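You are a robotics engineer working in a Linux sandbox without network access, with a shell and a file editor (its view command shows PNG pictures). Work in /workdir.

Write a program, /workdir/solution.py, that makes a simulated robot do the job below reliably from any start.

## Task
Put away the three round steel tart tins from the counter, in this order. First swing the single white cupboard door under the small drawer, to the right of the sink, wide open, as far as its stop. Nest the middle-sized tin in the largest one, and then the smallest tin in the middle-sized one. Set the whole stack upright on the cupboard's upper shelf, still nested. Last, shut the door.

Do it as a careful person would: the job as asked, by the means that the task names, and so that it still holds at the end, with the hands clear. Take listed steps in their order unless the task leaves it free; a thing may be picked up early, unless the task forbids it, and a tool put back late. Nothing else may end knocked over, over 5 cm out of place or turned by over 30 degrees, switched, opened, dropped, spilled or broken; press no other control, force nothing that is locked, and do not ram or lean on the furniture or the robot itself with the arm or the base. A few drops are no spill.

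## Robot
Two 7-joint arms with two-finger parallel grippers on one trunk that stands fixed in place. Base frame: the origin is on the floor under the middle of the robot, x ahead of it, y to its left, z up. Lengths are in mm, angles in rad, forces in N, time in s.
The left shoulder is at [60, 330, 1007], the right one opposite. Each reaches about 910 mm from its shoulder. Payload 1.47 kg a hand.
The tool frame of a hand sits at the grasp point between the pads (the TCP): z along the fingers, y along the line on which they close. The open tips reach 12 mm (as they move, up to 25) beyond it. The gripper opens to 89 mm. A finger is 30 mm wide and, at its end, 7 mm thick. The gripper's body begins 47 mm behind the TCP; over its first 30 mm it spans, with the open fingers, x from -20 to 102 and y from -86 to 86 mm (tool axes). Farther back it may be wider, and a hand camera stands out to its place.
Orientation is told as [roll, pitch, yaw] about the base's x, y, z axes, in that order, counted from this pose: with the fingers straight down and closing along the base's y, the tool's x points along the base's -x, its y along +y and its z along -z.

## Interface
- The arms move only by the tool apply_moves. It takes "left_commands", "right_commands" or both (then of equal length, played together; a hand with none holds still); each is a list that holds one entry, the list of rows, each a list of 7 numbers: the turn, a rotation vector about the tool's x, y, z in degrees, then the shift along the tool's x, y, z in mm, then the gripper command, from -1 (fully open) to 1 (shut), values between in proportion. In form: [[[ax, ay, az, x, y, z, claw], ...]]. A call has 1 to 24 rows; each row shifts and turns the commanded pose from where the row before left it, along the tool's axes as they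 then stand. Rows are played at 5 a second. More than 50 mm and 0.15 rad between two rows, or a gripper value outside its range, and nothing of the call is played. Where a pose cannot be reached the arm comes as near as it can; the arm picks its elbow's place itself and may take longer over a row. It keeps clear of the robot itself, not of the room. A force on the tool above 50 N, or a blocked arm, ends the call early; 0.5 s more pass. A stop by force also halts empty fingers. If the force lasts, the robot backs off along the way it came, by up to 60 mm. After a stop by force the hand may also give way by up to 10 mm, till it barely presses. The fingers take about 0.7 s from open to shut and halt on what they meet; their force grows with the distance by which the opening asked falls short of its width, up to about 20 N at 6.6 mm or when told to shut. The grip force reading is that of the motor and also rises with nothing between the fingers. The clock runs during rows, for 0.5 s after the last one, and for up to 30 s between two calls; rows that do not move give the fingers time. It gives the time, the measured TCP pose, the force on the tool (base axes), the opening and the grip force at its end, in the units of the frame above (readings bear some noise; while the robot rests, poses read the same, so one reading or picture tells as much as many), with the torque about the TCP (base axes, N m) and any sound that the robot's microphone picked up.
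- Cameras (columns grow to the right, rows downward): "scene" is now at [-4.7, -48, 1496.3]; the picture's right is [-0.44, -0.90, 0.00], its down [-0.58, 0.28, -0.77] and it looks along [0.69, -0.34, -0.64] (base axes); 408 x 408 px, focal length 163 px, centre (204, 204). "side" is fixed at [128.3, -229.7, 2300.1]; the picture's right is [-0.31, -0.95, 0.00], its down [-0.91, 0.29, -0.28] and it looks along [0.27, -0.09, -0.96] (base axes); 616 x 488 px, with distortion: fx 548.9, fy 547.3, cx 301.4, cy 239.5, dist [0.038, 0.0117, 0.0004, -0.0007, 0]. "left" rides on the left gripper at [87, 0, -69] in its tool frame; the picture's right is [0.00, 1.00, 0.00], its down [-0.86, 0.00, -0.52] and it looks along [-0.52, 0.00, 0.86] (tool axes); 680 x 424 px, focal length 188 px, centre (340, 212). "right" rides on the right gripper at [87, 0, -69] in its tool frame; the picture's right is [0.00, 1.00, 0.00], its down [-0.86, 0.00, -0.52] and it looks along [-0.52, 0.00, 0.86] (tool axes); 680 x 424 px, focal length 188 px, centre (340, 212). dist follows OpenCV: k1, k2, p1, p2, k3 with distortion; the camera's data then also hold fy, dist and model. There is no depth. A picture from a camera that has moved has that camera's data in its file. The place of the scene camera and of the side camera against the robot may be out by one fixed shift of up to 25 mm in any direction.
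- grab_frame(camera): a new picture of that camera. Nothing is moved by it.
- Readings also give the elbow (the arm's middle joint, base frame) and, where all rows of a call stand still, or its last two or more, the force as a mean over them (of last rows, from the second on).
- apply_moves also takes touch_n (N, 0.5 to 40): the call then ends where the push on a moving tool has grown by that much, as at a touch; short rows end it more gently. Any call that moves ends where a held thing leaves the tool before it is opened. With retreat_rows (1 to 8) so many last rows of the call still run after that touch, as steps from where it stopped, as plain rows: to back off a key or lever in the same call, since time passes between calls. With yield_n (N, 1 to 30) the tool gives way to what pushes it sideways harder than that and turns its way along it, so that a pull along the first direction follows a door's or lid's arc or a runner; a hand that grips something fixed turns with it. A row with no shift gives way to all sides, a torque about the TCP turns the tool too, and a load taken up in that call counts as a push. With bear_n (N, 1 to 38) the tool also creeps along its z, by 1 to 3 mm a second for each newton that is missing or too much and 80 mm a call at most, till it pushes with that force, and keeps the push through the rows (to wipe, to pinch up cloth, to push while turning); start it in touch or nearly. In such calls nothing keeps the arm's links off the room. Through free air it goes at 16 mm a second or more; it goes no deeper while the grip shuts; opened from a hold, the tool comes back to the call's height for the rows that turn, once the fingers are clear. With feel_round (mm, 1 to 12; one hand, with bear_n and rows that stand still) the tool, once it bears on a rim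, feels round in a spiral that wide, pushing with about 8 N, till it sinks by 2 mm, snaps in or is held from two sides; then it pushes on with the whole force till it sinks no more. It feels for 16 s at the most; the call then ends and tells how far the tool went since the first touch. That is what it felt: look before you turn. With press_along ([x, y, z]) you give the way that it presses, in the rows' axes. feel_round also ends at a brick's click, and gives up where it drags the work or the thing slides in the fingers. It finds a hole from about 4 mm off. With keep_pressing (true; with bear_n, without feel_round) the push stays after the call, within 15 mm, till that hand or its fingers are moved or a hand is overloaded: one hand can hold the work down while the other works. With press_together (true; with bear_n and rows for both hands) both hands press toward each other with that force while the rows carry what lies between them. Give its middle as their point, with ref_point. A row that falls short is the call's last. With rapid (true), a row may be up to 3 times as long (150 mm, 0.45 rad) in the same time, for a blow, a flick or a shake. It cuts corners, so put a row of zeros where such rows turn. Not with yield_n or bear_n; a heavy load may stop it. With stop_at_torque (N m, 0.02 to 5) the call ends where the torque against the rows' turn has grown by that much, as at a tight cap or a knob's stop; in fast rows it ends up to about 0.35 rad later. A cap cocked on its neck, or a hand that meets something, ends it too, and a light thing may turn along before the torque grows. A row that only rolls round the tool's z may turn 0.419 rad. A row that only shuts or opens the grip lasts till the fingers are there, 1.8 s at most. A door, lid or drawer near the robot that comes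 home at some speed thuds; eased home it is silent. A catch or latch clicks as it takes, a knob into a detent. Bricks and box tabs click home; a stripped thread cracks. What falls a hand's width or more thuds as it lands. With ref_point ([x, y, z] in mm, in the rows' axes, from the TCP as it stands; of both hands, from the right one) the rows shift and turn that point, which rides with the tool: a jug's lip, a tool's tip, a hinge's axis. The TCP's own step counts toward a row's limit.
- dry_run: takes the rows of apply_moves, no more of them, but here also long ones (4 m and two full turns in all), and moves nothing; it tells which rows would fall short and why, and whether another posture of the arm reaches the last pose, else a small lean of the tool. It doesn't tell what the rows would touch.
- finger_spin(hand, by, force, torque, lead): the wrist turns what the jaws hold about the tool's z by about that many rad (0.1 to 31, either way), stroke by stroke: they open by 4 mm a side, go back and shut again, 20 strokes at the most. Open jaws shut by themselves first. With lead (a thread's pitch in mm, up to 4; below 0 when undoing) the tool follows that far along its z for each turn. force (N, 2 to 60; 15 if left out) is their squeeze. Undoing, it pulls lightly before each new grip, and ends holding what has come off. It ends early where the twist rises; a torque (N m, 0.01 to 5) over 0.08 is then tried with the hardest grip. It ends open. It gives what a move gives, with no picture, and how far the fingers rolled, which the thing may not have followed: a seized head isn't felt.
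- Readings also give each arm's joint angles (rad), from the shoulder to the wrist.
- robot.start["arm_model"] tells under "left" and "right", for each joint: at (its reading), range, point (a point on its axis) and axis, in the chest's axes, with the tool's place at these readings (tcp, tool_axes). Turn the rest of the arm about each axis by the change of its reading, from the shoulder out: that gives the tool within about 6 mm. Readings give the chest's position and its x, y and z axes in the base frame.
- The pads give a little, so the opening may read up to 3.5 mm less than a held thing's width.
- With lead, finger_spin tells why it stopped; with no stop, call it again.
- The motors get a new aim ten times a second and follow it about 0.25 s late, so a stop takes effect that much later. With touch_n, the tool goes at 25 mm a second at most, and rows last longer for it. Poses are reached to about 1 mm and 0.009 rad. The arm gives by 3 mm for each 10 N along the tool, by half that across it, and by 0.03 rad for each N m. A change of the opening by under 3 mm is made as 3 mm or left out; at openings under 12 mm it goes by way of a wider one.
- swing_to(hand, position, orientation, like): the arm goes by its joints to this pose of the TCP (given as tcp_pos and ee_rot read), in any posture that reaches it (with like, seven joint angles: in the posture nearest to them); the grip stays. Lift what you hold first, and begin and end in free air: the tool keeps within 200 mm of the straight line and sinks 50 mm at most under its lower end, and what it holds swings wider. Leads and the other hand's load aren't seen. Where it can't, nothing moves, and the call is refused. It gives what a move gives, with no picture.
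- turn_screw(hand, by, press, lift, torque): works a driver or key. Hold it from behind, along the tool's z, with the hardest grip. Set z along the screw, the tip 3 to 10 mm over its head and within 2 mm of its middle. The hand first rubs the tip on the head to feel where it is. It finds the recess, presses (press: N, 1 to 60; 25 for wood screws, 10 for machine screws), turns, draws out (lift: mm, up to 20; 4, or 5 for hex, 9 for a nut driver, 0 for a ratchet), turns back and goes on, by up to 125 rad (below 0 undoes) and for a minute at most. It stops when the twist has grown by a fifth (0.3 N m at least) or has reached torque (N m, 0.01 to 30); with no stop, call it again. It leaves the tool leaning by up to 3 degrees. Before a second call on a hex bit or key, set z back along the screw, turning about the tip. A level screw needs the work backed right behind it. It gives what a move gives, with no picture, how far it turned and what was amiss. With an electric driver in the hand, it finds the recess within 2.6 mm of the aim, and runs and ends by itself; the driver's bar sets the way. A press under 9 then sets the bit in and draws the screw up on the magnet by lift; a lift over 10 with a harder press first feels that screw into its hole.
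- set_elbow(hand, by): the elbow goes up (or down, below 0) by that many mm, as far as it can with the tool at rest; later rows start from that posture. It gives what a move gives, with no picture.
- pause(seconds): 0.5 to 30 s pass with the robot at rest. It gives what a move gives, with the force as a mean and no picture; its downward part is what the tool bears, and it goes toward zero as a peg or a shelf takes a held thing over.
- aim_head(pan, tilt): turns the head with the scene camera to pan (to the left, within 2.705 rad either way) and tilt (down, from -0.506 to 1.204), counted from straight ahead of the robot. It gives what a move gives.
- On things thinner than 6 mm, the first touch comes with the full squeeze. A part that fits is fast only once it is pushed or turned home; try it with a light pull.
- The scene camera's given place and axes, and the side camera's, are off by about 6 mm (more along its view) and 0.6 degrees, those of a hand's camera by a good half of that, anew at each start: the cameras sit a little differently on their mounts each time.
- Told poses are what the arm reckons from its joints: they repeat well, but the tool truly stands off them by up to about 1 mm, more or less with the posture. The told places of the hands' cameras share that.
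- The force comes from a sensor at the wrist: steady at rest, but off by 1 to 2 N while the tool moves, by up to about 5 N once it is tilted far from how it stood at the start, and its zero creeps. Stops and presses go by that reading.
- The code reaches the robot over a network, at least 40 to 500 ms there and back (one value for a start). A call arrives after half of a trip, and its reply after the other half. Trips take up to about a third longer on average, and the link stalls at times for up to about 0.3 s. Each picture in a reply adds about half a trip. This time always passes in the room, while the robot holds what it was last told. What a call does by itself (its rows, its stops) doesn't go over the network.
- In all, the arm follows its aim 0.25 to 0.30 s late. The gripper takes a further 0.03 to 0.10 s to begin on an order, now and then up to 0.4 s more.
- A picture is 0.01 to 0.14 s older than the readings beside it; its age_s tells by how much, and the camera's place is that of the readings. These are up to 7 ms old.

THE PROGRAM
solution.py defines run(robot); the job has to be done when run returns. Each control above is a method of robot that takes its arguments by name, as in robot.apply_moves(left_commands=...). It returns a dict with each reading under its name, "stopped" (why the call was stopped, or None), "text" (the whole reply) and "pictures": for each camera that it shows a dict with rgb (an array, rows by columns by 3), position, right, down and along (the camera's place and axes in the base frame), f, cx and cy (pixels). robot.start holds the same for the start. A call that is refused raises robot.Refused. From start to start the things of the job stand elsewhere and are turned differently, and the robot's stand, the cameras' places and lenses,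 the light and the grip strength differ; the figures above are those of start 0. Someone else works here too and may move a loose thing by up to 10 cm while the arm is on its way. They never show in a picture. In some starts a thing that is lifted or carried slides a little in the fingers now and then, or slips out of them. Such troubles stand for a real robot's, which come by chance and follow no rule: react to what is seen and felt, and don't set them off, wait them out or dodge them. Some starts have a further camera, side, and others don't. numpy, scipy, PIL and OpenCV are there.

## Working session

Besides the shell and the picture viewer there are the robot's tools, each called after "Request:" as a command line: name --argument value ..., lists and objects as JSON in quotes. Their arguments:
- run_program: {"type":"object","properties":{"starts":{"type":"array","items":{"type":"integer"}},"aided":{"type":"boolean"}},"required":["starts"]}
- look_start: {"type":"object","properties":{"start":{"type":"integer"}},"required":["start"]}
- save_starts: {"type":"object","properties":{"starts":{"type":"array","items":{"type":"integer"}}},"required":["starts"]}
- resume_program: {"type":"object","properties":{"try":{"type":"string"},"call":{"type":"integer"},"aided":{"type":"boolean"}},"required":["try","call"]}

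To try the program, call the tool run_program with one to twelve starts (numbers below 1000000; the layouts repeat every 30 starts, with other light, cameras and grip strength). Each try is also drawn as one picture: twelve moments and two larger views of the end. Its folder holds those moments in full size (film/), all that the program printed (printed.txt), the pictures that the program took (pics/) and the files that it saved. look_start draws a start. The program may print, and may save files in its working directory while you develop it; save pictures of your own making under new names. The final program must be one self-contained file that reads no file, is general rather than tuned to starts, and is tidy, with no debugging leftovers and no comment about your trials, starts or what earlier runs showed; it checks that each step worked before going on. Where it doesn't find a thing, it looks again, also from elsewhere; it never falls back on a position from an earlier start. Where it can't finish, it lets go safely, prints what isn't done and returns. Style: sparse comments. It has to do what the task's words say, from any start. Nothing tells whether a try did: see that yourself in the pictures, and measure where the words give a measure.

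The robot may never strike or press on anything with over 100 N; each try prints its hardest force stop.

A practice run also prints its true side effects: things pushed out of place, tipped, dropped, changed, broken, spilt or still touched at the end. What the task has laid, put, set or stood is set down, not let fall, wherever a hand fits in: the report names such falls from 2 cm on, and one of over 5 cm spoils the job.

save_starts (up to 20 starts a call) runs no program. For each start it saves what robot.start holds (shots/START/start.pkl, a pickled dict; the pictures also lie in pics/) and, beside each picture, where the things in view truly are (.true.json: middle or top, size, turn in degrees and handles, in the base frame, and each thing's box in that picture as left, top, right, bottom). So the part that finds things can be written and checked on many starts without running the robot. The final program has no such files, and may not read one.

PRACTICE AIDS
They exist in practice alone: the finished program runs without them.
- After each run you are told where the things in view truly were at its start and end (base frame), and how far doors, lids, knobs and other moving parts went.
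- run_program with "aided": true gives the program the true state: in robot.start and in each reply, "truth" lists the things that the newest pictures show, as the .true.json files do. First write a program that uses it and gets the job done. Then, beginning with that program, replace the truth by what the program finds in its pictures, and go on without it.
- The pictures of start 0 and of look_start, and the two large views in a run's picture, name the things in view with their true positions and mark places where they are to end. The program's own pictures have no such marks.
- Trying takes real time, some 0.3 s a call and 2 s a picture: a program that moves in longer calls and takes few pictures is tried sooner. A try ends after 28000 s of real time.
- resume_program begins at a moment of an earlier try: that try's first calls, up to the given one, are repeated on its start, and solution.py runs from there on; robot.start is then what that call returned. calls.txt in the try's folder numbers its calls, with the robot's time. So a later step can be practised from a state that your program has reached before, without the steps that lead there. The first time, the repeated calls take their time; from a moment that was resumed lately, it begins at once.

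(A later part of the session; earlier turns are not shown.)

```bash
cd /workdir && cat src/e1_eyes.py src/e2_tins.py
```

```text
# Patches of the floor that look light from above: behind the cupboards, behind the door frame, the mat.
LIGHT_PATCHES = [(25, 2500, -25, 2500), (570, 2500, -230, -25), (-395, 25, 305, 1055)]
# Edges of the counter's top, each with the counter on its left.
EDGES = [((-34, 640), (-34, -20)), ((-25, -31), (480, -31)), ((440, 447), (42, 447)), ((34.5, 455), (34.5, 700))]
COUNTER_TOP, BASIN = (COUNTER_FRONT, 900, COUNTER_END, 2500), (SINK_FRONT, 480, SINK_END, 1100)


def place_cupboard(pictures):
    """The origin and heading of the cupboard's frame that best explain the pictures' colours, and how well they do."""
    tops, floors, light, sink = [], [], [], []
    for picture in pictures:
        rays, red, dark = picture.surfaces()
        for points, z in ((tops, COUNTER_Z), (floors, 0)):
            points.append(picture.position + rays * (z - picture.position[2]) / rays[:, 2:])
        light.append((1 - 3 * red - 1.3 * dark) * (np.linalg.norm(floors[-1], axis=1) < 2200))
        sink.append(2.5 * dark + red - 1)
    tops, floors, light, sink = (np.concatenate(part).astype(np.float32) for part in (tops, floors, light, sink))

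    def scores(heading, xs, ys):
        def inside(points, box):
            shifted = [along + shifts[:, None] for along, shifts in zip((points @ turn(2, heading)).T, (xs, ys))]
            return [((v > a) & (v < b)).astype(np.float32) for v, (a, b) in zip(shifted, np.reshape(box, (2, 2)))]
        (x, y), (basin_x, basin_y) = inside(tops, COUNTER_TOP), inside(tops, BASIN)
        total = x * light @ y.T + basin_x * sink @ basin_y.T
        for patch_x, patch_y in (inside(floors, patch) for patch in LIGHT_PATCHES):
            total += patch_x * light @ patch_y.T - x * patch_x * light @ (y * patch_y).T
        return total

    headings, xs, ys = np.radians(np.arange(-180, 180, 4.0)), np.arange(-1000, -250, 25.0), np.arange(-800, 1200, 25.0)
    for fineness in (2, 1, 0):
        table = np.array([scores(heading, xs, ys) for heading in headings])
        k, i, j = np.unravel_index(table.argmax(), table.shape)
        steps = np.arange(-8, 9) * fineness
        headings, xs, ys = headings[k] + steps * 0.005, xs[i] + steps * 4.0, ys[j] + steps * 4.0
    return -turn(2, headings[0]) @ [xs[0], ys[0], 0], headings[0], table.max() / (1 + (light > 0).sum())


def fit_edges(picture):
    """The shift and turn that lay the counter's edges on the picture's, and how clearly each edge shows."""
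    pivot = np.array([150.0, 200, 0])
    lines = np.array([np.linspace(vec(*a, COUNTER_Z), vec(*b, COUNTER_Z), 41) for a, b in EDGES]) - pivot

    def steps(u, width):
        placed = pivot + vec(u[:, 0], u[:, 1], 0)[:, None, None] + lines @ turn(2, -u[:, 2, None])
        beyond, on = picture.across(placed, (width, -width))
        return np.nan_to_num(np.tanh(3 * (on - beyond)))

    best = np.zeros(3)
    for width, reach, count in ((3.5, [48, 48, 0.07], 21), (1.2, [5, 5, 0.012], 7)):
        best, _ = climb(lambda u: steps(u, width).mean(-1) @ [1, 1, 1, 0.4], best, reach, count)
    return pivot + vec(*best[:2], 0) - turn(2, best[2]) @ pivot, best[2], steps(best[None], 2)[0].mean(-1)




SURE = 0.85


def rim(name, foot, axes=np.eye(3)):
    return circle(foot + TIN_HIGH * axes[..., 2], TINS[name] - 0.95, axes)


def fit_rim(picture, name, foot, axes=np.eye(3)):
    """The foot of the tin whose rim fits best near `foot`, and how clearly it shows."""
    return climb(lambda feet: picture.line(rim(name, feet, axes)), foot, [2.2] * 3, 5)


def spot_tins(picture, name, near, reach, allowed=lambda foot: True):
    """Places where a tin may stand at the height of `near` and within reach of it, as (score, foot)."""
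    rings = [(strength, middle - TIN_HIGH * UP) for strength, middle in picture.rings(near + TIN_HIGH * UP, reach, TINS[name] - 1)]
    for strength, foot in [ring for ring in rings if allowed(ring[1])][:6]:
        foot, line = fit_rim(picture, name, foot)
        inside, around = (picture.at(picture.pixels(circle(foot + 8 * UP, radius))) for radius in (0.55 * TINS[name], TINS[name] + 16))
        yield strength + line + 0.3 * clearly(around - inside), foot


def fit_nested(picture, name, outer, outer_foot):
    """A tin seated in the next larger one shows as a second rim with a dark groove all round; returns (score, foot)."""
    foot, line = fit_rim(picture, name, outer_foot + TIN_FLOOR * UP)
    inner_rim, outer_rim = picture.pixels(rim(name, foot)), picture.pixels(rim(outer, outer_foot))
    groove = np.minimum(picture.at(inner_rim), picture.at(outer_rim)) - picture.at((inner_rim + outer_rim) / 2)
    return line + clearly(groove), foot


def find_tins(picture):
    """The feet of the tins that stand on the counter."""
    feet = {}

    def free(foot):
        on_counter = foot[0] > COUNTER_FRONT + 10 and foot[1] > COUNTER_END + 10 and (foot[0] < SINK_FRONT or foot[1] < SINK_END)
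        return on_counter and all(np.linalg.norm((foot - taken)[:2]) > TINS[name] + TINS[n] - 5 for n, taken in feet.items())
    for name in TINS:
        score, foot = max(spot_tins(picture, name, vec(160, 240, COUNTER_Z), 280, free), key=lambda tin: tin[0], default=(0, None))
        if score > SURE:
            feet[name] = vec(*foot[:2], COUNTER_Z)
    return feet


def find_stack(picture, near, reach=130):
    """The feet of the large tin and of those that are seated in it."""
    best, stack = SURE, {}
    for total, foot in spot_tins(picture, 'large', near, reach):
        feet = {'large': vec(*foot[:2], near[2])}
        for outer, name in zip(TINS, list(TINS)[1:]):
            score, foot = fit_nested(picture, name, outer, foot)
            if score < 1.15:
                break
            total, feet[name] = total + score, vec(*foot[:2], feet[outer][2] + TIN_FLOOR)
        if total > best:
            best, stack = total, feet
    return stack


def find_perched(picture, name, stack):
    """A tin that lies on the stack, is wedged aslant in it or leans on it, as (score, foot).

    The foot is given so high that fingers which go for it stay above the stack.
    """
    top = TIN_HIGH + TIN_FLOOR * (name == 'small')
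    poses = [(stack + (top + 11) * UP, np.eye(3), 40)]
    for heading in np.linspace(0, 2 * np.pi, 16, endpoint=False):
        axes = turn(2, heading) @ turn(1, np.arcsin(12 / TINS[name]))
        poses += [(stack + (top + 5) * UP, axes, 4), (stack + 48 * forward(heading) + 21 * UP, axes, 12)]
    rings = [(*ring, axes) for middle, axes, reach in poses
             for ring in picture.rings(middle + 11 * axes[:, 2], reach, TINS[name] - 1, axes)[:1]]
    found = [(0, None)]
    for strength, middle, axes in sorted(rings, key=lambda ring: -ring[0])[:6]:
        foot, line = fit_rim(picture, name, middle - TIN_HIGH * axes[:, 2], axes)
        foot += 11 * (axes[:, 2] - UP)
        found.append((strength + line, vec(*foot[:2], max(foot[2], stack[2] + top - 7))))
    return max(found, key=lambda tin: tin[0])


def find_held(picture, names, foot, axes):
    """The foot of a tin, or of nested tins, between the fingers and near `foot`; they are then blanked out of the picture."""
    sight = foot + TIN_HIGH * axes[:, 2] - picture.place
    sight /= np.linalg.norm(sight)
    ways = np.array([np.cross(sight, axes[:, 1]), axes[:, 1], sight])

    def score(u):
        return np.mean([picture.line(rim(name, foot + u @ ways + k * TIN_FLOOR * axes[:, 2], axes)) for k, name in enumerate(names)], 0)
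    shift, line = climb(score, np.zeros(3), [7, 5, 9], 13)
    foot = foot + shift @ ways
    picture.blank(np.vstack([circle(foot + high * axes[:, 2], TINS[names[0]] + 2, axes) for high in (0, TIN_HIGH)]))
    return foot if line > 0.3 else None


class Eyes:
    """The cameras. A hand's camera is set right on its mount by where its own fingertips show."""

    def __init__(self, robot, room, arms):
        self.robot, self.room, self.arms = robot, room, arms
        self.fits = {hand: [] for hand in HANDS}

    def grab(self, camera, reply=None):
        picture = Picture((reply or self.robot.grab_frame(camera=camera))['pictures'][camera], self.room)
        if camera in HANDS:
            (p, R), opening, fits = self.arms.pose(camera), self.arms.opening(camera), self.fits[camera]
            if self.arms.asked[camera] > 0:
                fits.append(picture.fit_fingertips(p, R, opening))
            best = max(score for _, score in fits)
            if best > 0.3:
                picture.position += self.room.axes @ R @ np.median([shift for shift, score in fits if score > 0.8 * best], 0)
            picture.blank_gripper(p, R, opening)
        return picture

    def find_cupboard(self):
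        """Place the cupboard roughly, looking round with the head if the first pictures leave doubt."""
        room, pictures = self.room, []

        def add(camera, reply=None):
            pictures.append(self.grab(camera, reply))
            pictures[-1].blank_robot(camera)
        for camera in ('scene', *HANDS):
            add(camera, self.robot.start)
        for pan in (None, 0.0, 0.9, -0.9, 1.8, -1.8):
            if pan is not None:
                self.arms.note(self.robot.aim_head(pan=pan, tilt=0.8))
                add('scene')
            origin, heading, quality = place_cupboard(pictures)
            log('coarse', origin, np.degrees(heading), quality)
            if quality > 0.5:
                room.origin, room.heading = origin, heading
                return
        raise Trouble('the counter by the sink was not found')

    def refine_cupboard(self, picture):
        shift, swing, (front, end, sink_end, sink_front) = fit_edges(picture)
        log('edges', shift, np.degrees(swing), front, end, sink_end, sink_front)
        if min(front + sink_front - 0.15, end, sink_end) < 0.3:
            return False
        self.room.origin, self.room.heading = self.room.to_base(shift), self.room.heading + swing
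        log('frame', self.room.origin, np.degrees(self.room.heading))
        return True
```

```bash
cd /workdir && cat src/f_job.py
```

```text
# ---------------------------------------------------------------- the job

Held = namedtuple('Held', 'names offset axes seen')
LOOKOUTS = [((10, 200, 1210), (140, 200, COUNTER_Z)), ((0, 60, 1170), (150, 120, COUNTER_Z)),
            ((0, 380, 1170), (150, 330, COUNTER_Z)), ((120, 200, 1250), (260, 200, COUNTER_Z))]


class Job:
    def __init__(self, robot):
        self.room = Room()
        self.arms = Arms(robot, self.room)
        self.eyes = Eyes(robot, self.room, self.arms)
        self.hand = None
        self.nested = []
        self.put_back = None

    @property
    def facing(self):
        return -self.room.heading

    def plan(self, what, move, **options):
        plan = self.room.best(move, **options)
        if plan is None:
            raise OutOfReach(f'no arm can {what}')
        log('plan', what, plan.hand, 'cost %.1f slack %.0f' % (plan.cost, plan.slack), plan.u)
        return plan

    def begin(self, plan, opening):
        """Get the other arm out of the way and this one to the first pose of its plan."""
        arms, hand = self.arms, plan.hand
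        self.hand = other(hand)
        arms.park(other(hand))
        self.hand = hand
        if opening < arms.asked[hand]:
            arms.grip(hand, opening)
        arms.travel(hand, plan.q[0])
        if opening > arms.asked[hand]:
            arms.grip(hand, opening)

    def view(self, place, target):
        self.begin(self.plan('look there', view_move(place, target)), FULL_OPEN)
        return self.picture('view')

    def picture(self, tag):
        return self.eyes.grab(self.hand)

    def persist(self, step, tries, recover=None):
        """Do a step, and after a mishap get the hand clear and do it again."""
        for attempt in range(tries):
            try:
                if attempt:
                    self.let_go()
                if attempt and recover:
                    recover()
                return step()
            except Mishap as mishap:
                if attempt == tries - 1:
                    raise
                print(f'Trying again: {mishap}.')

    def let_go(self):
        """Set down whatever is held, where it came from, and draw the hand back."""
        arms, hand = self.arms, self.hand
        put_back, self.put_back = self.put_back, None
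        if put_back and arms.holding(hand):
            put_back()
        elif hand:
            if arms.asked[hand] == 0 and (put_back or arms.holding(hand)):
                arms.grip(hand, max(arms.opening(hand) + 20, KNOB_OPENING))
            arms.withdraw(hand)

    def lookouts(self):
        """Pictures of the counter from above, from each place that an arm can reach."""
        for place, target in LOOKOUTS:
            try:
                yield self.view(place, target)
            except OutOfReach:
                continue

    def find_cupboard(self):
        self.eyes.find_cupboard()
        self.room.choose_rest()
        for picture in self.lookouts():
            if self.eyes.refine_cupboard(picture):
                self.room.tins = find_tins(picture)
                log('tins', self.room.tins)
                return
        raise Trouble("the counter's edges were not found")

    def clear_hands(self):
        for self.hand in HANDS:
            self.arms.park(self.hand)

    # ------------------------------------------------------------ the door

    def open_door(self):
        if self.room.door < AJAR:
            self.pull_door()
        self.swing_door(DOOR_STOP)

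    def shut_door(self):
        self.swing_door(0.0)

    def pull_door(self):
        arms, room = self.arms, self.room
        plan = self.plan('reach the knob', pull_move(room.door))
        hand = plan.hand
        self.begin(plan, KNOB_OPENING)
        arms.follow(hand, plan.P[:3], plan.R[:3])
        if arms.attempt(hand, plan.P[3], plan.R[3], step=3, touch_n=3):
            arms.follow(hand, arms.pose(hand)[0] - 3 * plan.R[3, :, 2])
        width = arms.grip(hand, 0, yield_n=6)
        log('knob', width, arms.force(hand), arms.pose(hand)[0] - plan.P[3])
        if abs(width - KNOB_WIDE) > 7:
            raise Mishap('the knob was missed')
        p, R = arms.pose(hand)
        angles = np.linspace(0, 1, 25)[1:] ** 1.4 * (plan.u[2] - room.door)
        for part in np.split(angles, [3, 8]):
            early = arms.attempt(hand, apply(turn(2, part), p), turn(2, part) @ R)
            log('pull', early, arms.force(hand), arms.opening(hand))
            if early:
                break
        room.door = self.door_angle(p @ turn(2, room.door))
        if early or not arms.holding(hand):
            raise Mishap(f'the door did not follow: {early}')
        arms.grip(hand, KNOB_OPENING)
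        arms.withdraw(hand, 50)

    def swing_door(self, end):
        """Shove the door to an end of its travel; if no arm gets behind it, first draw it along by its edge."""
        room = self.room
        start = np.clip(room.door, 0.15, DOOR_STOP) if end == 0 else min(room.door, DOOR_STOP - 0.15)
        try:
            plan = self.plan('push the door', shove_move(start, end))
        except OutOfReach:
            part = start + np.clip((end - start) / 2, -0.65, 0.65)
            self.shove(self.plan("reach the door's edge", shove_move(start, part, hooked=True), effort=2), start, part)
            start, plan = part, self.plan('push the door', shove_move(part, end))
        self.shove(plan, start, end)

    def shove(self, plan, start, end):
        arms, room, hand = self.arms, self.room, plan.hand
        side, last = np.sign(end - start), 3 + SHOVE_STEPS
        angles = np.linspace(start, end, SHOVE_STEPS + 1)
        P, R = plan.P[last] @ turn(2, end), turn(2, -end) @ plan.R[last]
        limit = {0: 0, DOOR_STOP: room.door_limit()}.get(end)
        near = end if limit is None else limit - side * 0.07
        free = 3 + np.flatnonzero(side * (near - angles) > 0)
        self.begin(plan, 0.0)
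        arms.follow(hand, plan.P[1:3], plan.R[1:3], touch_n=10)
        arms.follow(hand, plan.P[3], plan.R[3], step=6)
        try:
            arms.follow(hand, [*plan.P[free], turn(2, near) @ P], [*plan.R[free], turn(2, near) @ R], step=16)
            log('shoved', arms.force(hand), 'posture error', room.joints[hand] - plan.q[last])
            if limit is not None:
                self.press_home(P, R, side, limit, end)
        finally:
            room.door = np.clip(self.door_angle(P), 0, DOOR_STOP)
        swing = turn(2, room.door - end)
        arms.follow(hand, apply(swing, plan.P[last + 1:]), swing @ plan.R[last + 1:])
        self.picture('door')

    def door_angle(self, point):
        """The door's angle, if the TCP now stands at this point of the door's frame."""
        return (bearing(self.arms.pose(self.hand)[0]) - bearing(point) + 1) % (2 * np.pi) - 1

    def press_home(self, P, R, side, limit, end):
        """Ease the door on until it stands firm, which has to be at its limit or beyond."""
        before = None
        for push in (5, 9, 15, 24):
            now = self.door_angle(P)
            swing = turn(2, now + side * np.arange(0.008, max(side * (end - now), 0) + 0.06, 0.008))
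            felt = self.arms.attempt(self.hand, apply(swing, P), swing @ R, touch_n=push)
            reached = side * (self.door_angle(P) - limit)
            log('home', bool(felt), np.degrees(self.door_angle(P)), self.arms.force(self.hand))
            if not felt:
                break
            if before is not None and reached - before < 0.004 and reached > -0.035:
                return
            before = reached
        raise Mishap("the door's stop was not felt where it should be")

    # ------------------------------------------------------------ the tins

    def survey(self):
        """Find all three tins, and which of them are nested; one that is stuck on the stack is taken off."""
        room, found, close_up = self.room, {}, None
        stack = room.tins.get('large')
        for picture in self.lookouts():
            found.update(find_tins(picture))
            stack, self.nested = found.get('large', stack), []
            room.tins = dict(found)
            if stack is not None and len(found) < len(TINS):
                room.tins = {n: foot for n, foot in found.items() if np.linalg.norm(foot - stack) > 50}
                room.tins['large'] = stack
                close_up = self.view(stack + [-35, 0, 175], stack)
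                if not self.check_stack(close_up):
                    continue
            log('survey', room.tins, self.nested)
            if not self.missing():
                return
        perched = {n: find_perched(close_up, n, room.tins['large']) for n in self.missing() if close_up}
        name = max(perched, key=lambda n: perched[n][0], default=None)
        log('perched', perched)
        if name is None or perched[name][0] < SURE:
            raise Trouble('not all three tins were found')
        room.tins[name] = perched[name][1]
        self.move_aside(name)
        self.survey()

    def missing(self):
        return [name for name in TINS if name not in self.room.tins and name not in self.nested]

    def look(self, name):
        """Note where the tins in view stand; returns how far the named one is from where it was thought to be."""
        tins, seen = self.room.tins, find_tins(self.picture('look'))
        if name not in seen:
            raise Mishap(f'the {name} tin is not in sight')
        shifts = {n: np.linalg.norm(foot - tins[n]) for n, foot in seen.items() if n in tins}
        tins.update({n: seen[n] for n in shifts if n == name or shifts[n] < 130})
        return shifts[name]

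    def check_stack(self, picture):
        """Note where the large tin stands and which tins sit right down in it; returns whether it was seen."""
        feet = find_stack(picture, self.room.tins['large'])
        log('stack', feet)
        if feet:
            self.nested = list(feet)[1:]
            self.room.tins = {n: foot for n, foot in {**self.room.tins, **feet}.items() if n not in self.nested}
        return bool(feet)

    def take(self, name, move, **options):
        """Grip a tin from above, following it if it has been moved; returns the plan and how the tin sits in the hand."""
        arms, room, plan = self.arms, self.room, None
        perched = room.tins[name][2] > COUNTER_Z
        for _ in range(1 if perched else 6):
            if plan is None or plan.slack < -3:
                plan = self.plan(f'take the {name} tin', move(), **options)
                self.begin(plan, grip_opening(name))
            hand = plan.hand
            for k, tolerance in enumerate((15, 6, 4)):
                if arms.attempt(hand, plan.P[k], plan.R[k], **({'touch_n': 3} if k == GRIP else {})):
                    break
                shift = 0 if perched else self.look(name)
                plan = room.redo(plan, move(), k)
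                if shift > tolerance:
                    log('shifted', k, shift)
                    break
            else:
                width = arms.grip(hand, 0)
                log('width', width, arms.force(hand))
                if 1.7 * TINS[name] < width < 2 * TINS[name] + 3:
                    p, R = arms.pose(hand)
                    held = None if perched else self.gripped(name)
                    if held or perched:
                        self.put_back = lambda: self.set_down(name, [p + CARRY_HIGH * UP, p], R)
                        return plan, held
                arms.grip(hand, grip_opening(name))
            arms.follow(hand, vec(*arms.pose(hand)[0][:2], plan.P[0, 2]))
        raise Mishap(f'the {name} tin could not be gripped')

    def gripped(self, name):
        """How a tin that still stands on the counter sits in the fingers: its foot and axes in the tool's axes."""
        p, R = self.arms.pose(self.hand)
        names = [name] + self.nested * (name == 'large')
        axes, foot = turn(2, bearing(R[:, 1]) - np.pi / 2), self.room.tins[name]
        foot = find_held(self.picture('gripped'), names, foot - (foot - p) @ axes[:, 1] * axes[:, 1], axes)
        return None if foot is None else Held(names, (vec(*foot[:2], COUNTER_Z) - p) @ R, R.T @ axes, (foot - p) @ R)

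    def slide(self, picture, held):
        """How far the load has slid in the fingers since it was gripped, in the tool's axes."""
        p, R = self.arms.pose(self.hand)
        foot = find_held(picture, held.names, p + R @ held.seen, R @ held.axes)
        if foot is None or not self.arms.holding(self.hand):
            raise Mishap(f'the {held.names[0]} tin is no longer seen in the fingers')
        slide = np.minimum(foot - p - R @ held.seen, [np.inf, np.inf, 0])
        log('slide', foot - p - R @ held.seen)
        return slide @ R * (np.linalg.norm(slide) > 2)

    def set_down(self, name, way, R):
        """Carry the held tin along `way`, lower it until it is felt to stand, let go and rise."""
        arms, hand = self.arms, self.hand
        p = arms.pose(hand)[0]
        arms.follow(hand, vec(*p[:2], max(p[2], way[0][2])))
        arms.follow(hand, [*way[:-1], way[-1] + 16 * UP], R, step=20)
        arms.attempt(hand, vec(*way[-1][:2], way[-1][2] - 30), R, step=2, touch_n=2)
        self.put_back = None
        arms.grip(hand, grip_opening(name))
        arms.follow(hand, arms.pose(hand)[0] + HOVER * UP)

    def move_aside(self, name):
        """Stand a tin on a free patch near the counter's front, where it is easy to reach."""
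        room = self.room
        spots = np.array([(x, y, COUNTER_Z) for x in (30, 70, 110) for y in range(40, 400, 40)], float)
        room_left = cdist(spots[:, :2], np.array(list(room.tins.values()))[:, :2]).min(1)
        distance = cdist(spots, room.from_base(list(SHOULDER.values()))).sum(1)
        spot = spots[np.argmin(distance + 20 * np.maximum(130 - room_left, 0))]
        plan, _ = self.take(name, lambda: transfer_move(name, room.tins[name], spot, self.facing, False))
        self.arms.follow(plan.hand, plan.P[LIFTED:SIGHT + 1], plan.R[LIFTED:SIGHT + 1], step=20)
        self.set_down(name, plan.P[[SIGHT, LANDED]], plan.R[SIGHT])
        room.tins[name] = spot
        self.look(name)

    def nest(self, name):
        arms, room = self.arms, self.room
        move = lambda: transfer_move(name, room.tins[name], room.tins['large'], self.facing, True)
        try:
            plan, held = self.take(name, move)
        except OutOfReach:
            self.move_aside(max((name, 'large'), key=lambda n: np.linalg.norm(room.tins[n][:2] - room.from_base([0, 0, 0])[:2])))
            raise Mishap('the tins stood too far apart')
        hand, heading, tilt = plan.hand, self.facing + plan.u[1] + plan.u[2], plan.u[0]
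        outer = (['large'] + self.nested)[-1]
        arms.follow(hand, plan.P[LIFTED:SIGHT + 1], plan.R[LIFTED:SIGHT + 1], step=20)
        for _ in range(4):
            picture, before = self.picture('sight'), room.tins['large']
            slide = self.slide(picture, held)
            target = find_stack(picture, before).get(outer)
            log('target', target)
            if target is None:
                raise Mishap(f'the {outer} tin is not in sight')
            room.tins['large'] = vec(*target[:2], COUNTER_Z)
            if np.linalg.norm(room.tins['large'] - before) < 8:
                break
            plan = room.redo(plan, move(), SIGHT)
            if plan.slack < -3:
                raise Mishap('the large tin was moved out of reach')
            arms.follow(hand, plan.P[SIGHT], plan.R[SIGHT], step=20)
        if np.linalg.norm(slide) > 5:
            raise Mishap(f'the {name} tin slid in the fingers')
        self.enter(name, target + TIN_HIGH * UP, heading, tilt, held.offset + slide)
        self.put_back = None
        arms.grip(hand, 2 * TINS[name] + 12)
        arms.follow(hand, arms.pose(hand)[0] + 45 * UP - 25 * forward(heading))
        del room.tins[name]
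        self.check_stack(self.picture('stack'))
        if name not in self.nested:
            raise Mishap(f'the {name} tin did not go in')

    def enter(self, name, mouth, heading, tilt, offset):
        """The fit is close, so dip the foot's far edge into the rim and level the tin while that edge draws the outer tin along."""
        arms, hand = self.arms, self.hand
        ahead, lean = forward(heading), dip_lean(name)
        edge = offset + TINS[name] * ahead @ pointing(heading, tilt)
        keys = np.array([(-8, 10, 1), (-8, -4, 1), (3, -4.5, 1), (7, -6, 0.67), (12, -6.5, 0.27), (13, -7, 0)])
        keys = between(list(keys[:, None]), (4, 4, 5, 6, 3))[0]
        R = pointing(heading, tilt - lean * keys[:, 2])
        P = mouth + (TINS[name] + keys[:, :1]) * ahead + keys[:, 1:2] * UP - R @ edge
        arms.follow(hand, P[0], R[0], step=15)
        self.picture('entry')
        free = arms.force(hand)[2]
        arms.follow(hand, P[1:], R[1:])
        log('entered', arms.force(hand)[2] - free, arms.opening(hand))
        if arms.force(hand)[2] - free > 4:
            raise Mishap(f'the {name} tin caught on the rim')

    def shelve(self):
        arms, room = self.arms, self.room
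        placing = self.plan('reach the shelf', shelve_move(), effort=3)
        hand, tilt = placing.hand, placing.u[0]
        try:
            plan, held = self.take('large', lambda: lift_move(room.tins['large'], tilt, self.facing), hands=[hand], near=placing.q[0])
        except OutOfReach:
            self.move_aside('large')
            raise Mishap('the stack stood too far off')
        arms.follow(hand, plan.P[LIFTED], plan.R[LIFTED], step=12)
        if np.linalg.norm(self.slide(self.picture('lifted'), held)) > 5:
            raise Mishap('the stack slid in the fingers')
        room.tins, put_down = {}, self.put_back
        carry = lambda q: arms.travel(hand, q, TINS['large'] + 2, held.axes[:, 2])
        self.put_back = lambda: (carry(plan.q[LIFTED]), put_down())
        carry(placing.q[0])
        offset = held.offset + self.slide(self.picture('arrived'), held)
        spot, R = vec(*placing.u[2:4], SHELF_Z), placing.R[-1]
        way = placing.P + spot - R @ offset - placing.P[-1]
        early = arms.attempt(hand, way[1:-1], R, step=15)
        felt = not early and arms.attempt(hand, way[-1] - 8 * UP, R, step=2, touch_n=2)
        log('set', early, bool(felt), arms.pose(hand)[0] - way[-1], arms.force(hand), 'posture error', room.joints[hand] - placing.q[-1])
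        if arms.holding(hand) and not (felt and arms.pose(hand)[0][2] < way[-1, 2] + 12):
            raise Mishap('the shelf was not felt where it should be')
        self.put_back = None
        arms.grip(hand, FULL_OPEN)
        if arms.attempt(hand, way[0 if early else -2::-1], R, step=15):
            arms.withdraw(hand)
        self.check_shelf(spot)

    def check_shelf(self, spot):
        for place in (None, [-170, 0, 200], [-200, 60, 150], [-200, -60, 150]):
            try:
                feet = find_stack(self.picture('shelf') if place is None else self.view(spot + place, spot), spot, 70)
            except OutOfReach:
                continue
            log('shelf', feet)
            if len(feet) == len(TINS) and feet['large'][0] > DOOR_THICK + TINS['large'] + 3:
                return
        raise Trouble('the nested stack is not seen on the shelf')

    def stow(self):
        if self.missing():
            self.survey()
        for name in ('middle', 'small'):
            if name not in self.nested:
                self.nest(name)
        self.shelve()

    def undone(self, index):
        steps = ['open the door', *(f'nest the {name} tin' for name in ('middle', 'small') if name not in self.nested),
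                 'set the stack on the shelf', 'shut the door', 'clear the hands']
        return steps[(0, 0, 1, -2, -1)[index]:]


def run(robot):
    job = Job(robot)
    steps = [(job.find_cupboard, 2, None), (job.open_door, 4, None), (job.stow, 12, job.survey),
             (job.shut_door, 4, None), (job.clear_hands, 2, None)]
    for index, step in enumerate(steps):
        try:
            job.persist(*step)
        except (Trouble, robot.Refused) as trouble:
            print(f'Stopped: {trouble}. Not done: {", ".join(job.undone(index))}.')
            try:
                job.let_go()
            except (Trouble, robot.Refused) as trouble:
                print(f'The hand could not be drawn clear: {trouble}.')
            return
    print('The tins stand nested on the upper shelf and the door is shut.')
```

```bash
cd /workdir && cat dev/logged.py dev/build.py dev/rep.py dev/jam.py; ls runs; ls shots | tr '\n' ' '
```

```text
import pickle, sys, time
def fmt(x):
    if isinstance(x, np.ndarray): return x.round(2 if np.abs(x).max() < 4 else 1).tolist()
    if isinstance(x, dict): return {k: fmt(v) for k, v in x.items()}
    if isinstance(x, tuple): return tuple(fmt(v) for v in x)
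    if isinstance(x, (float, np.floating)): return round(float(x), 2)
    return x
LOG = []
def log(*a):
    with open('log.txt', 'a') as f: print(*[fmt(x) for x in a], file=f)
_print = print
def print(*a, **k):
    _print(*a, **k)
    if 'file' not in k: log('>>>', *a)
_picture = Job.picture
def picture(self, tag):
    P = _picture(self, tag)
    with open('pics.pkl', 'ab') as f:
        pickle.dump(dict(tag=tag, camera=self.hand, pic=P.data, position=P.position, origin=self.room.origin, heading=self.room.heading, door=self.room.door,
            known=dict(self.room.tins), readings={k: v for k, v in self.arms.readings.items() if k not in ('pictures', 'truth', 'text')}), f)
    LOG.append(tag); log('  pic', len(LOG) - 1, tag, self.hand, 't', self.arms.readings['time_s'])
    return P
Job.picture = picture
import sys,glob
parts=sorted(glob.glob('/workdir/src/*.py'))
txt=''.join(open(p).read() for p in parts)
open('/workdir/dev/core.py','w').write(txt)
extra=''.join('\n\n'+open('/workdir/dev/'+a).read() for a in sys.argv[1:] if a!='-')
if '-' not in sys.argv: open('/workdir/solution.py','w').write(txt+extra)
import sys,glob,re,ast
from util import frame,np
from core import turn
for run in sorted(glob.glob('runs/'+sys.argv[1]+'*')):
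    s=int(run.split('start')[1]); L=open(run+'/log.txt').read().splitlines(); o,h=frame(s%30); c=np.array([150,200,0.])
    out=f'{s} ({s%30})'
    for l in L:
        m=re.match(r'(coarse|frame) (\[.*\]) (\S+)( \S+)?',l)
        if m:
            O=np.array(ast.literal_eval(m[2])); H=np.radians(float(m[3])); e=(O+turn(2,H)@c-o-turn(2,h)@c)@turn(2,h)
            out+=f' {m[1]} {e[0]:.0f},{e[1]:.0f},{np.degrees(H-h):.1f}{m[4] or ""}'
    out+=' home '+','.join(l.split()[2] for l in L if l.startswith('home'))
    out+=' entered '+','.join(l.split()[1] for l in L if l.startswith('entered'))
    out+=' slide '+','.join('%.1f'%np.linalg.norm(ast.literal_eval(l[6:])) for l in L if l.startswith('slide'))
    out+=' shifted '+','.join('%.0f'%float(l.split()[2]) for l in L if l.startswith('shifted'))
    print(out)
    for l in L:
        if l.startswith('strayed') and float(l.split()[-1])>25 or l.startswith('perched'): print('    ',l[:200])
JAMS = {'middle': [(7, 0), (-14, 3), (3, 24), (0, -5)], 'small': [(6, 2), (-12, 0), (0, 20), (-4, -3)]}
_enter = Job.enter
def bad_enter(self, name, rim, heading, tilt, offset, axis):
    if not JAMS[name]:
        return _enter(self, name, rim, heading, tilt, offset, axis)
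    d = JAMS[name].pop(0)
    log('JAM', name, d)
    arms, hand = self.arms, self.hand
    R = pointing(heading, tilt)
    P = rim + turn(2, heading) @ [*d, 0] - R @ offset
    arms.follow(hand, P + 12 * UP, R, step=15)
    arms.attempt(hand, P - 3 * UP, R, step=2, touch_n=1.5)
Job.enter = bad_enter
Job.shelve = lambda self: None
Job.open_door = lambda self: None
Job.shut_door = lambda self: None
def _stack(self, T, near):
    t = self.tins(T)
    out = {n: f for n, f in t.items() if 'large' in t and np.linalg.norm(f - t['large']) < 50}
    for n, f in out.items():
        if f[2] - COUNTER_Z > {'large': 99, 'middle': 6, 'small': 10}[n]: f[2] = max(f[2], {'middle': 930, 'small': 934}[n])
    return out
Eyes.find_stack = _stack
def _tins(self, T, known=None):
    out = {n: f for n, f in self.tins(T).items() if abs(f[2] - COUNTER_Z) < 2 or (known and n in known)}
    for n, f in out.items():
        if f[2] - COUNTER_Z > 3 and n != 'large': f[2] = max(f[2], {'middle': 930, 'small': 934}[n])
    return out
Eyes.find_tins = _tins
003_start6
004_start6
006_start2
007_start2
008_start6
009_start6
010_start0
011_start0
012_start0
013_start0
014_start0
015_start4
016_start14
016_start4
017_start17
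017_start19
017_start2
017_start27
018_start1
018_start13
018_start18
018_start24
018_start27
018_start3
018_start7
018_start8
019_start0
019_start1
019_start11
019_start22
019_start27
019_start7
020_start22
020_start6
021_start106
021_start109
021_start125
021_start130
022_start151
022_start158
022_start167
022_start168
022_start169
022_start174
022_start177
022_start178
0 1 10 11 12 13 14 15 16 17 18 19 2 20 21 22 23 24 25 26 27 28 29 3 32 4 47 48 5 54 57 6 62 7 77 8 9 92 
```

```bash
cd /workdir && export OMP_NUM_THREADS=1 && ./py dev/build.py logged.py && grep -h ">>>" runs/02[12]_*/log.txt | sort | uniq -c && grep -n -B3 ">>> Try" runs/022_start178/log.txt | cut -c1-160
```

```text
     12 >>> The tins stand nested on the upper shelf and the door is shut.
      1 >>> Trying again: the left arm stopped short: stopped in row 12 (left hand): the held thing left the tool; the commanded pose is now the measured one.
      1 >>> Trying again: the left arm stopped short: stopped in row 3 (left hand): the held thing left the tool; the commanded pose is now the measured one.
      1 >>> Trying again: the left arm stopped short: stopped in row 5 (left hand): the held thing left the tool; the commanded pose is now the measured one.
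      1 >>> Trying again: the left arm stopped short: stopped in row 9 (left hand): the held thing left the tool; the commanded pose is now the measured one.
      1 >>> Trying again: the left arm would not take the planned posture.
      1 >>> Trying again: the right arm stopped short: right hand out of reach, approached as far as the arm can.
      1 >>> Trying again: the right arm stopped short: stopped in row 7 (right hand): the held thing left the tool; the commanded pose is now the measured one.
      1 >>> Trying again: the tins stood too far apart.
22-  pic 4 look left t 98.5
23-width 52.1 [-0.0, 5.3, 0.6]
24-  pic 5 gripped left t 101.3
25:>>> Trying again: the left arm stopped short: stopped in row 9 (left hand): the held thing left the tool; the commanded pose is now the measured one.
--
45-  pic 16 look left t 170.4
46-width 67.3 [-0.3, 4.3, 0.2]
47-  pic 17 gripped left t 173.4
48:>>> Trying again: the left arm stopped short: stopped in row 5 (left hand): the held thing left the tool; the commanded pose is now the measured one.
--
59-width 66.7 [-0.7, 4.2, 0.4]
60-  pic 23 gripped left t 210.1
61-  pic 24 look left t 223.4
62:>>> Trying again: the tins stood too far apart.
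--
87-  pic 36 look left t 276.8
88-width 67.3 [-0.6, 3.4, 0.6]
89-  pic 37 gripped left t 279.9
90:>>> Trying again: the left arm stopped short: stopped in row 3 (left hand): the held thing left the tool; the commanded pose is now the measured one.
```

Request:
run_program --starts '[180,182,183,184,186,187,189,191,192,193]'

```text
start 180: the program ran to its end; ended at 204 s after 108 calls; force stops 0; side effects: cookie cutter tipped; cookie cutter tipped; cookie cutter tipped; cookie cutter was dropped, not set down; picture: runs/023_start180/film.png
truly, at the start (base frame, mm): pan cabinet door middle [558.0, -414.0, 413.0], turned to 0.0 degrees (shut 0.0, open 105.0); tart mold middle [802.0, -577.0, 926.0], turned -162.0 degrees; tart mold middle [721.0, -256.0, 926.0], turned 44.0 degrees; tart mold middle [599.0, -354.0, 926.0], turned -112.0 degrees
truly, at the end (base frame, mm): pan cabinet door middle [360.0, -650.0, 413.0], turned to 105.0 degrees (shut 0.0, open 105.0); tart mold middle [670.0, 97.0, 768.0], turned -70.0 degrees; tart mold middle [658.0, 90.0, 771.0], turned 99.0 degrees; tart mold middle [713.0, 152.0, 749.0], turned -21.0 degrees; dish brush middle [900.0, -331.0, 930.0], turned 75.0 degrees; cutlery drawer middle [736.0, -412.0, 778.0], slid to 0.0 (shut 0.0, open 359.0); wine glass middle [1030.0, -340.0, 1015.0], turned -90.0 degrees; wine glass middle [1040.0, -465.0, 1015.0], turned -90.0 degrees; dishwasher quick wash button middle [534.0, 628.0, 785.0], slid to -0.0 (shut 0.0, open 3.0)
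truly, parts that move: pan cabinet door turns from 0 (shut) to 105 (open) degrees: 0 at the start, 0 to 105 on the way, 105 at the end; dishwasher start button slides from 0 (shut) to 3 (open) mm: -0 at the start, -0 to -0 on the way, -0 at the end; dishwasher quick wash button slides from 0 (shut) to 3 (open) mm: -0 at the start, -0 to -0 on the way, -0 at the end; cutlery drawer slides from 0 (shut) to 359 (open) mm: 0 at the start, 0 to 0 on the way, 0 at the end; right sink cabinet door turns from 0 (shut) to 105 (open) degrees: 0 at the start, 0 to 0 on the way, 0 at the end; faucet spout turns from -70 (shut) to 70 (open) degrees: 0 at the start, 0 to 0 on the way, 0 at the end; hand soap pump slides from 0 (shut) to 14 (open) mm: -0 at the start, -0 to -0 on the way, -0 at the end; cold tap turns from 0 (shut) to 80 (open) degrees: 0 at the start, 0 to 0 on the way, 0 at the end
Trying again: the right arm stopped short: stopped (right hand): the held thing left the tool; the commanded pose is now the measured one.
Stopped: not all three tins were found. Not done: nest the middle tin, nest the small tin, set the stack on the shelf, shut the door, clear the hands.

start 182: the program ran to its end; ended at 225 s after 127 calls; force stops 0; side effects: none; picture: runs/023_start182/film.png
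truly, at the start (base frame, mm): pan cabinet door middle [609.0, 386.0, 413.0], turned to 0.0 degrees (shut 0.0, open 105.0); tart mold middle [637.0, 257.0, 926.0], turned 49.0 degrees; tart mold middle [621.0, 403.0, 926.0], turned -28.0 degrees; tart mold middle [729.0, 315.0, 926.0], turned -95.0 degrees
truly, at the end (base frame, mm): pan cabinet door middle [609.0, 386.0, 413.0], turned to 0.0 degrees (shut 0.0, open 105.0); tart mold middle [715.0, 343.0, 435.0], turned 44.0 degrees; tart mold middle [714.0, 343.0, 431.0], turned -37.0 degrees; tart mold middle [716.0, 344.0, 439.0], turned -106.0 degrees
truly, parts that move: pan cabinet door turns from 0 (shut) to 105 (open) degrees: 0 at the start, 0 to 105 on the way, 0 at the end; cutlery drawer slides from 0 (shut) to 359 (open) mm: 0 at the start, 0 to 0 on the way, 0 at the end; right sink cabinet door turns from 0 (shut) to 105 (open) degrees: 0 at the start, 0 to 0 on the way, 0 at the end; left sink cabinet door turns from 0 (shut) to 105 (open) degrees: 0 at the start, 0 to 0 on the way, 0 at the end; cold tap turns from 0 (shut) to 80 (open) degrees: 0 at the start, 0 to 0 on the way, 0 at the end
The tins stand nested on the upper shelf and the door is shut.

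start 183: the program ran to its end; ended at 303 s after 163 calls; force stops 0; side effects: none; picture: runs/023_start183/film.png
truly, at the start (base frame, mm): pan cabinet door middle [658.0, 86.0, 413.0], turned to 0.0 degrees (shut 0.0, open 105.0); tart mold middle [776.0, -63.0, 926.0], turned 104.0 degrees; tart mold middle [763.0, 266.0, 926.0], turned 150.0 degrees; tart mold middle [842.0, 106.0, 926.0], turned 158.0 degrees
truly, at the end (base frame, mm): pan cabinet door middle [658.0, 86.0, 413.0], turned to -0.0 degrees (shut 0.0, open 105.0); tart mold middle [734.0, 171.0, 435.0], turned 55.0 degrees; tart mold middle [734.0, 172.0, 431.0], turned 110.0 degrees; tart mold middle [734.0, 170.0, 439.0], turned 115.0 degrees; pan cabinet upper shelf top [953.0, 90.0, 420.0], turned -90.0 degrees
truly, parts that move: pan cabinet door turns from 0 (shut) to 105 (open) degrees: 0 at the start, 0 to 105 on the way, -0 at the end; cutlery drawer slides from 0 (shut) to 359 (open) mm: 0 at the start, 0 to 0 on the way, 0 at the end; right sink cabinet door turns from 0 (shut) to 105 (open) degrees: 0 at the start, 0 to 0 on the way, 0 at the end; faucet spout turns from -70 (shut) to 70 (open) degrees: 0 at the start, 0 to 0 on the way, 0 at the end; left sink cabinet door turns from 0 (shut) to 105 (open) degrees: 0 at the start, 0 to 0 on the way, 0 at the end
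Trying again: the small tin slid in the fingers.
The tins stand nested on the upper shelf and the door is shut.

start 184: the program ran to its end; ended at 266 s after 128 calls; force stops 0; side effects: none; picture: runs/023_start184/film.png
truly, at the start (base frame, mm): pan cabinet door middle [558.0, -414.0, 413.0], turned to 0.0 degrees (shut 0.0, open 105.0); tart mold middle [617.0, -578.0, 926.0], turned -150.0 degrees; tart mold middle [719.0, -377.0, 926.0], turned -70.0 degrees; tart mold middle [586.0, -444.0, 926.0], turned -79.0 degrees
truly, at the end (base frame, mm): pan cabinet door middle [558.0, -414.0, 413.0], turned to -0.0 degrees (shut 0.0, open 105.0); tart mold middle [665.0, -467.0, 435.0], turned -141.0 degrees; tart mold middle [664.0, -467.0, 431.0], turned -62.0 degrees; tart mold middle [666.0, -468.0, 439.0], turned -44.0 degrees
truly, parts that move: pan cabinet door turns from 0 (shut) to 105 (open) degrees: 0 at the start, 0 to 105 on the way, -0 at the end; cutlery drawer slides from 0 (shut) to 359 (open) mm: 0 at the start, 0 to 0 on the way, 0 at the end; right sink cabinet door turns from 0 (shut) to 105 (open) degrees: 0 at the start, 0 to 0 on the way, 0 at the end; hand soap pump slides from 0 (shut) to 14 (open) mm: -0 at the start, -0 to -0 on the way, -0 at the end; cold tap turns from 0 (shut) to 80 (open) degrees: 0 at the start, 0 to 0 on the way, 0 at the end; left sink cabinet door turns from 0 (shut) to 105 (open) degrees: 0 at the start, 0 to 0 on the way, 0 at the end
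The tins stand nested on the upper shelf and the door is shut.

start 186: the program ran to its end; ended at 284 s after 153 calls; force stops 0; side effects: none; picture: runs/023_start186/film.png
truly, at the start (base frame, mm): pan cabinet door middle [608.0, -64.0, 413.0], turned to 0.0 degrees (shut 0.0, open 105.0); tart mold middle [719.0, 49.0, 926.0], turned 129.0 degrees; tart mold middle [761.0, -219.0, 926.0], turned 59.0 degrees; tart mold middle [824.0, 33.0, 926.0], turned 61.0 degrees
truly, at the end (base frame, mm): pan cabinet door middle [608.0, -64.0, 413.0], turned to 0.0 degrees (shut 0.0, open 105.0); tart mold middle [703.0, -111.0, 435.0], turned 129.0 degrees; tart mold middle [702.0, -111.0, 431.0], turned 52.0 degrees; tart mold middle [703.0, -112.0, 439.0], turned 79.0 degrees
truly, parts that move: pan cabinet door turns from 0 (shut) to 105 (open) degrees: 0 at the start, 0 to 105 on the way, 0 at the end; cutlery drawer slides from 0 (shut) to 359 (open) mm: 0 at the start, 0 to 0 on the way, 0 at the end; right sink cabinet door turns from 0 (shut) to 105 (open) degrees: 0 at the start, 0 to 0 on the way, 0 at the end
Trying again: the small tin slid in the fingers.
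The tins stand nested on the upper shelf and the door is shut.

start 187: the program ran to its end; ended at 246 s after 130 calls; force stops 0; side effects: none; picture: runs/023_start187/film.png
truly, at the start (base frame, mm): pan cabinet door middle [617.0, 103.0, 413.0], turned to 0.0 degrees (shut 0.0, open 105.0); tart mold middle [767.0, 6.0, 926.0], turned -6.0 degrees; tart mold middle [696.0, 335.0, 926.0], turned -16.0 degrees; tart mold middle [482.0, 253.0, 926.0], turned -174.0 degrees
truly, at the end (base frame, mm): pan cabinet door middle [644.0, -205.0, 413.0], turned to 105.0 degrees (shut 0.0, open 105.0); tart mold middle [644.0, 210.0, 435.0], turned -30.0 degrees; tart mold middle [645.0, 209.0, 431.0], turned -42.0 degrees; tart mold middle [644.0, 211.0, 439.0], turned 161.0 degrees; pan cabinet upper shelf top [822.0, 313.0, 420.0], turned -45.0 degrees; cutlery drawer middle [741.0, 229.0, 778.0], slid to 0.0 (shut 0.0, open 359.0); right sink cabinet door middle [335.0, 384.0, 416.0], turned to 0.0 degrees (shut 0.0, open 105.0)
truly, parts that move: pan cabinet door turns from 0 (shut) to 105 (open) degrees: 0 at the start, 0 to 105 on the way, 105 at the end; faucet spout turns from -70 (shut) to 70 (open) degrees: 0 at the start, 0 to 0 on the way, 0 at the end; cold tap turns from 0 (shut) to 80 (open) degrees: 0 at the start, 0 to 0 on the way, 0 at the end; hand soap pump slides from 0 (shut) to 14 (open) mm: -0 at the start, -0 to -0 on the way, -0 at the end; hot tap turns from 0 (shut) to 80 (open) degrees: 0 at the start, 0 to 0 on the way, 0 at the end; cutlery drawer slides from 0 (shut) to 359 (open) mm: 0 at the start, 0 to 0 on the way, 0 at the end; right sink cabinet door turns from 0 (shut) to 105 (open) degrees: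 0 at the start, 0 to 0 on the way, 0 at the end; right dish cabinet door turns from 0 (shut) to 95 (open) degrees: 0 at the start, 0 to 0 on the way, 0 at the end
Stopped: the nested stack is not seen on the shelf. Not done: set the stack on the shelf, shut the door, clear the hands.

start 189: the program ran to its end; ended at 238 s after 129 calls; force stops 0; side effects: none; picture: runs/023_start189/film.png
truly, at the start (base frame, mm): pan cabinet door middle [608.0, -364.0, 413.0], turned to 0.0 degrees (shut 0.0, open 105.0); tart mold middle [644.0, -553.0, 926.0], turned -24.0 degrees; tart mold middle [752.0, -240.0, 926.0], turned 102.0 degrees; tart mold middle [591.0, -272.0, 926.0], turned 97.0 degrees
truly, at the end (base frame, mm): pan cabinet door middle [608.0, -364.0, 413.0], turned to 0.0 degrees (shut 0.0, open 105.0); tart mold middle [711.0, -310.0, 435.0], turned -9.0 degrees; tart mold middle [710.0, -310.0, 431.0], turned 114.0 degrees; tart mold middle [712.0, -310.0, 439.0], turned 127.0 degrees
truly, parts that move: pan cabinet door turns from 0 (shut) to 105 (open) degrees: 0 at the start, 0 to 105 on the way, 0 at the end; dishwasher start button slides from 0 (shut) to 3 (open) mm: -0 at the start, -0 to -0 on the way, -0 at the end; dishwasher quick wash button slides from 0 (shut) to 3 (open) mm: -0 at the start, -0 to -0 on the way, -0 at the end; cutlery drawer slides from 0 (shut) to 359 (open) mm: 0 at the start, 0 to 0 on the way, 0 at the end; right sink cabinet door turns from 0 (shut) to 105 (open) degrees: 0 at the start, 0 to 0 on the way, 0 at the end; hand soap pump slides from 0 (shut) to 14 (open) mm: -0 at the start, -0 to -0 on the way, -0 at the end; cold tap turns from 0 (shut) to 80 (open) degrees: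 0 at the start, 0 to 0 on the way, 0 at the end; faucet spout turns from -70 (shut) to 70 (open) degrees: 0 at the start, 0 to 0 on the way, 0 at the end
The tins stand nested on the upper shelf and the door is shut.

start 191: the program ran to its end; ended at 236 s after 126 calls; force stops 0; side effects: none; picture: runs/023_start191/film.png
truly, at the start (base frame, mm): pan cabinet door middle [617.0, 244.0, 413.0], turned to 0.0 degrees (shut 0.0, open 105.0); tart mold middle [749.0, 330.0, 926.0], turned 71.0 degrees; tart mold middle [628.0, 433.0, 926.0], turned -74.0 degrees; tart mold middle [578.0, 345.0, 926.0], turned 45.0 degrees
truly, at the end (base frame, mm): pan cabinet door middle [617.0, 244.0, 413.0], turned to 0.0 degrees (shut 0.0, open 105.0); tart mold middle [650.0, 364.0, 435.0], turned 86.0 degrees; tart mold middle [649.0, 365.0, 431.0], turned -51.0 degrees; tart mold middle [651.0, 365.0, 439.0], turned 73.0 degrees; pan cabinet upper shelf top [822.0, 455.0, 420.0], turned -45.0 degrees
truly, parts that move: pan cabinet door turns from 0 (shut) to 105 (open) degrees: 0 at the start, 0 to 105 on the way, 0 at the end; cutlery drawer slides from 0 (shut) to 359 (open) mm: 0 at the start, 0 to 0 on the way, 0 at the end; cold tap turns from 0 (shut) to 80 (open) degrees: 0 at the start, 0 to 0 on the way, 0 at the end; right sink cabinet door turns from 0 (shut) to 105 (open) degrees: 0 at the start, 0 to 0 on the way, 0 at the end
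The tins stand nested on the upper shelf and the door is shut.

start 192: the program ran to its end; ended at 256 s after 136 calls; force stops 0; side effects: none; picture: runs/023_start192/film.png
truly, at the start (base frame, mm): pan cabinet door middle [617.0, 103.0, 413.0], turned to 0.0 degrees (shut 0.0, open 105.0); tart mold middle [772.0, 55.0, 926.0], turned 45.0 degrees; tart mold middle [681.0, 369.0, 926.0], turned -12.0 degrees; tart mold middle [741.0, 279.0, 926.0], turned -95.0 degrees
truly, at the end (base frame, mm): pan cabinet door middle [617.0, 103.0, 413.0], turned to 0.0 degrees (shut 0.0, open 105.0); tart mold middle [645.0, 213.0, 435.0], turned 10.0 degrees; tart mold middle [645.0, 213.0, 431.0], turned -42.0 degrees; tart mold middle [645.0, 212.0, 439.0], turned -107.0 degrees; pan cabinet upper shelf top [822.0, 313.0, 420.0], turned -45.0 degrees; scrubber dish middle [212.0, 1061.0, 943.0], turned -45.0 degrees; faucet spout middle [517.0, 800.0, 1140.0], turned to 0.0 degrees (shut -70.0, open 70.0); drying mat middle [54.0, 1066.0, 919.0], turned -45.0 degrees; hot tap middle [484.0, 930.0, 986.0], turned to 0.0 degrees (shut 0.0, open 80.0); soap dispenser middle [415.0, 1002.0, 1009.0], turned -45.0 degrees
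truly, parts that move: pan cabinet door turns from 0 (shut) to 105 (open) degrees: 0 at the start, 0 to 105 on the way, 0 at the end; faucet spout turns from -70 (shut) to 70 (open) degrees: 0 at the start, 0 to 0 on the way, 0 at the end; hand soap pump slides from 0 (shut) to 14 (open) mm: -0 at the start, -0 to -0 on the way, -0 at the end; cold tap turns from 0 (shut) to 80 (open) degrees: 0 at the start, 0 to 0 on the way, 0 at the end; hot tap turns from 0 (shut) to 80 (open) degrees: 0 at the start, 0 to 0 on the way, 0 at the end; cutlery drawer slides from 0 (shut) to 359 (open) mm: 0 at the start, 0 to 0 on the way, 0 at the end; right sink cabinet door turns from 0 (shut) to 105 (open) degrees: 0 at the start, 0 to 0 on the way, 0 at the end
The tins stand nested on the upper shelf and the door is shut.

start 193: the program ran to its end; ended at 236 s after 127 calls; force stops 0; side effects: none; picture: runs/023_start193/film.png
truly, at the start (base frame, mm): pan cabinet door middle [608.0, 136.0, 413.0], turned to 0.0 degrees (shut 0.0, open 105.0); tart mold middle [792.0, 232.0, 926.0], turned 0.0 degrees; tart mold middle [674.0, 209.0, 926.0], turned 143.0 degrees; tart mold middle [696.0, 300.0, 926.0], turned -136.0 degrees
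truly, at the end (base frame, mm): pan cabinet door middle [608.0, 136.0, 413.0], turned to 0.0 degrees (shut 0.0, open 105.0); tart mold middle [715.0, 201.0, 435.0], turned 12.0 degrees; tart mold middle [715.0, 202.0, 431.0], turned 137.0 degrees; tart mold middle [716.0, 200.0, 439.0], turned -137.0 degrees; pan cabinet upper shelf top [903.0, 140.0, 420.0], turned -90.0 degrees
truly, parts that move: pan cabinet door turns from 0 (shut) to 105 (open) degrees: 0 at the start, 0 to 105 on the way, 0 at the end; cutlery drawer slides from 0 (shut) to 359 (open) mm: 0 at the start, 0 to 0 on the way, 0 at the end; right sink cabinet door turns from 0 (shut) to 105 (open) degrees: 0 at the start, 0 to 0 on the way, 0 at the end; cold tap turns from 0 (shut) to 80 (open) degrees: 0 at the start, 0 to 0 on the way, 0 at the end; faucet spout turns from -70 (shut) to 70 (open) degrees: 0 at the start, 0 to 0 on the way, 0 at the end; left sink cabinet door turns from 0 (shut) to 105 (open) degrees: 0 at the start, 0 to 0 on the way, 0 at the end
The tins stand nested on the upper shelf and the door is shut.
```

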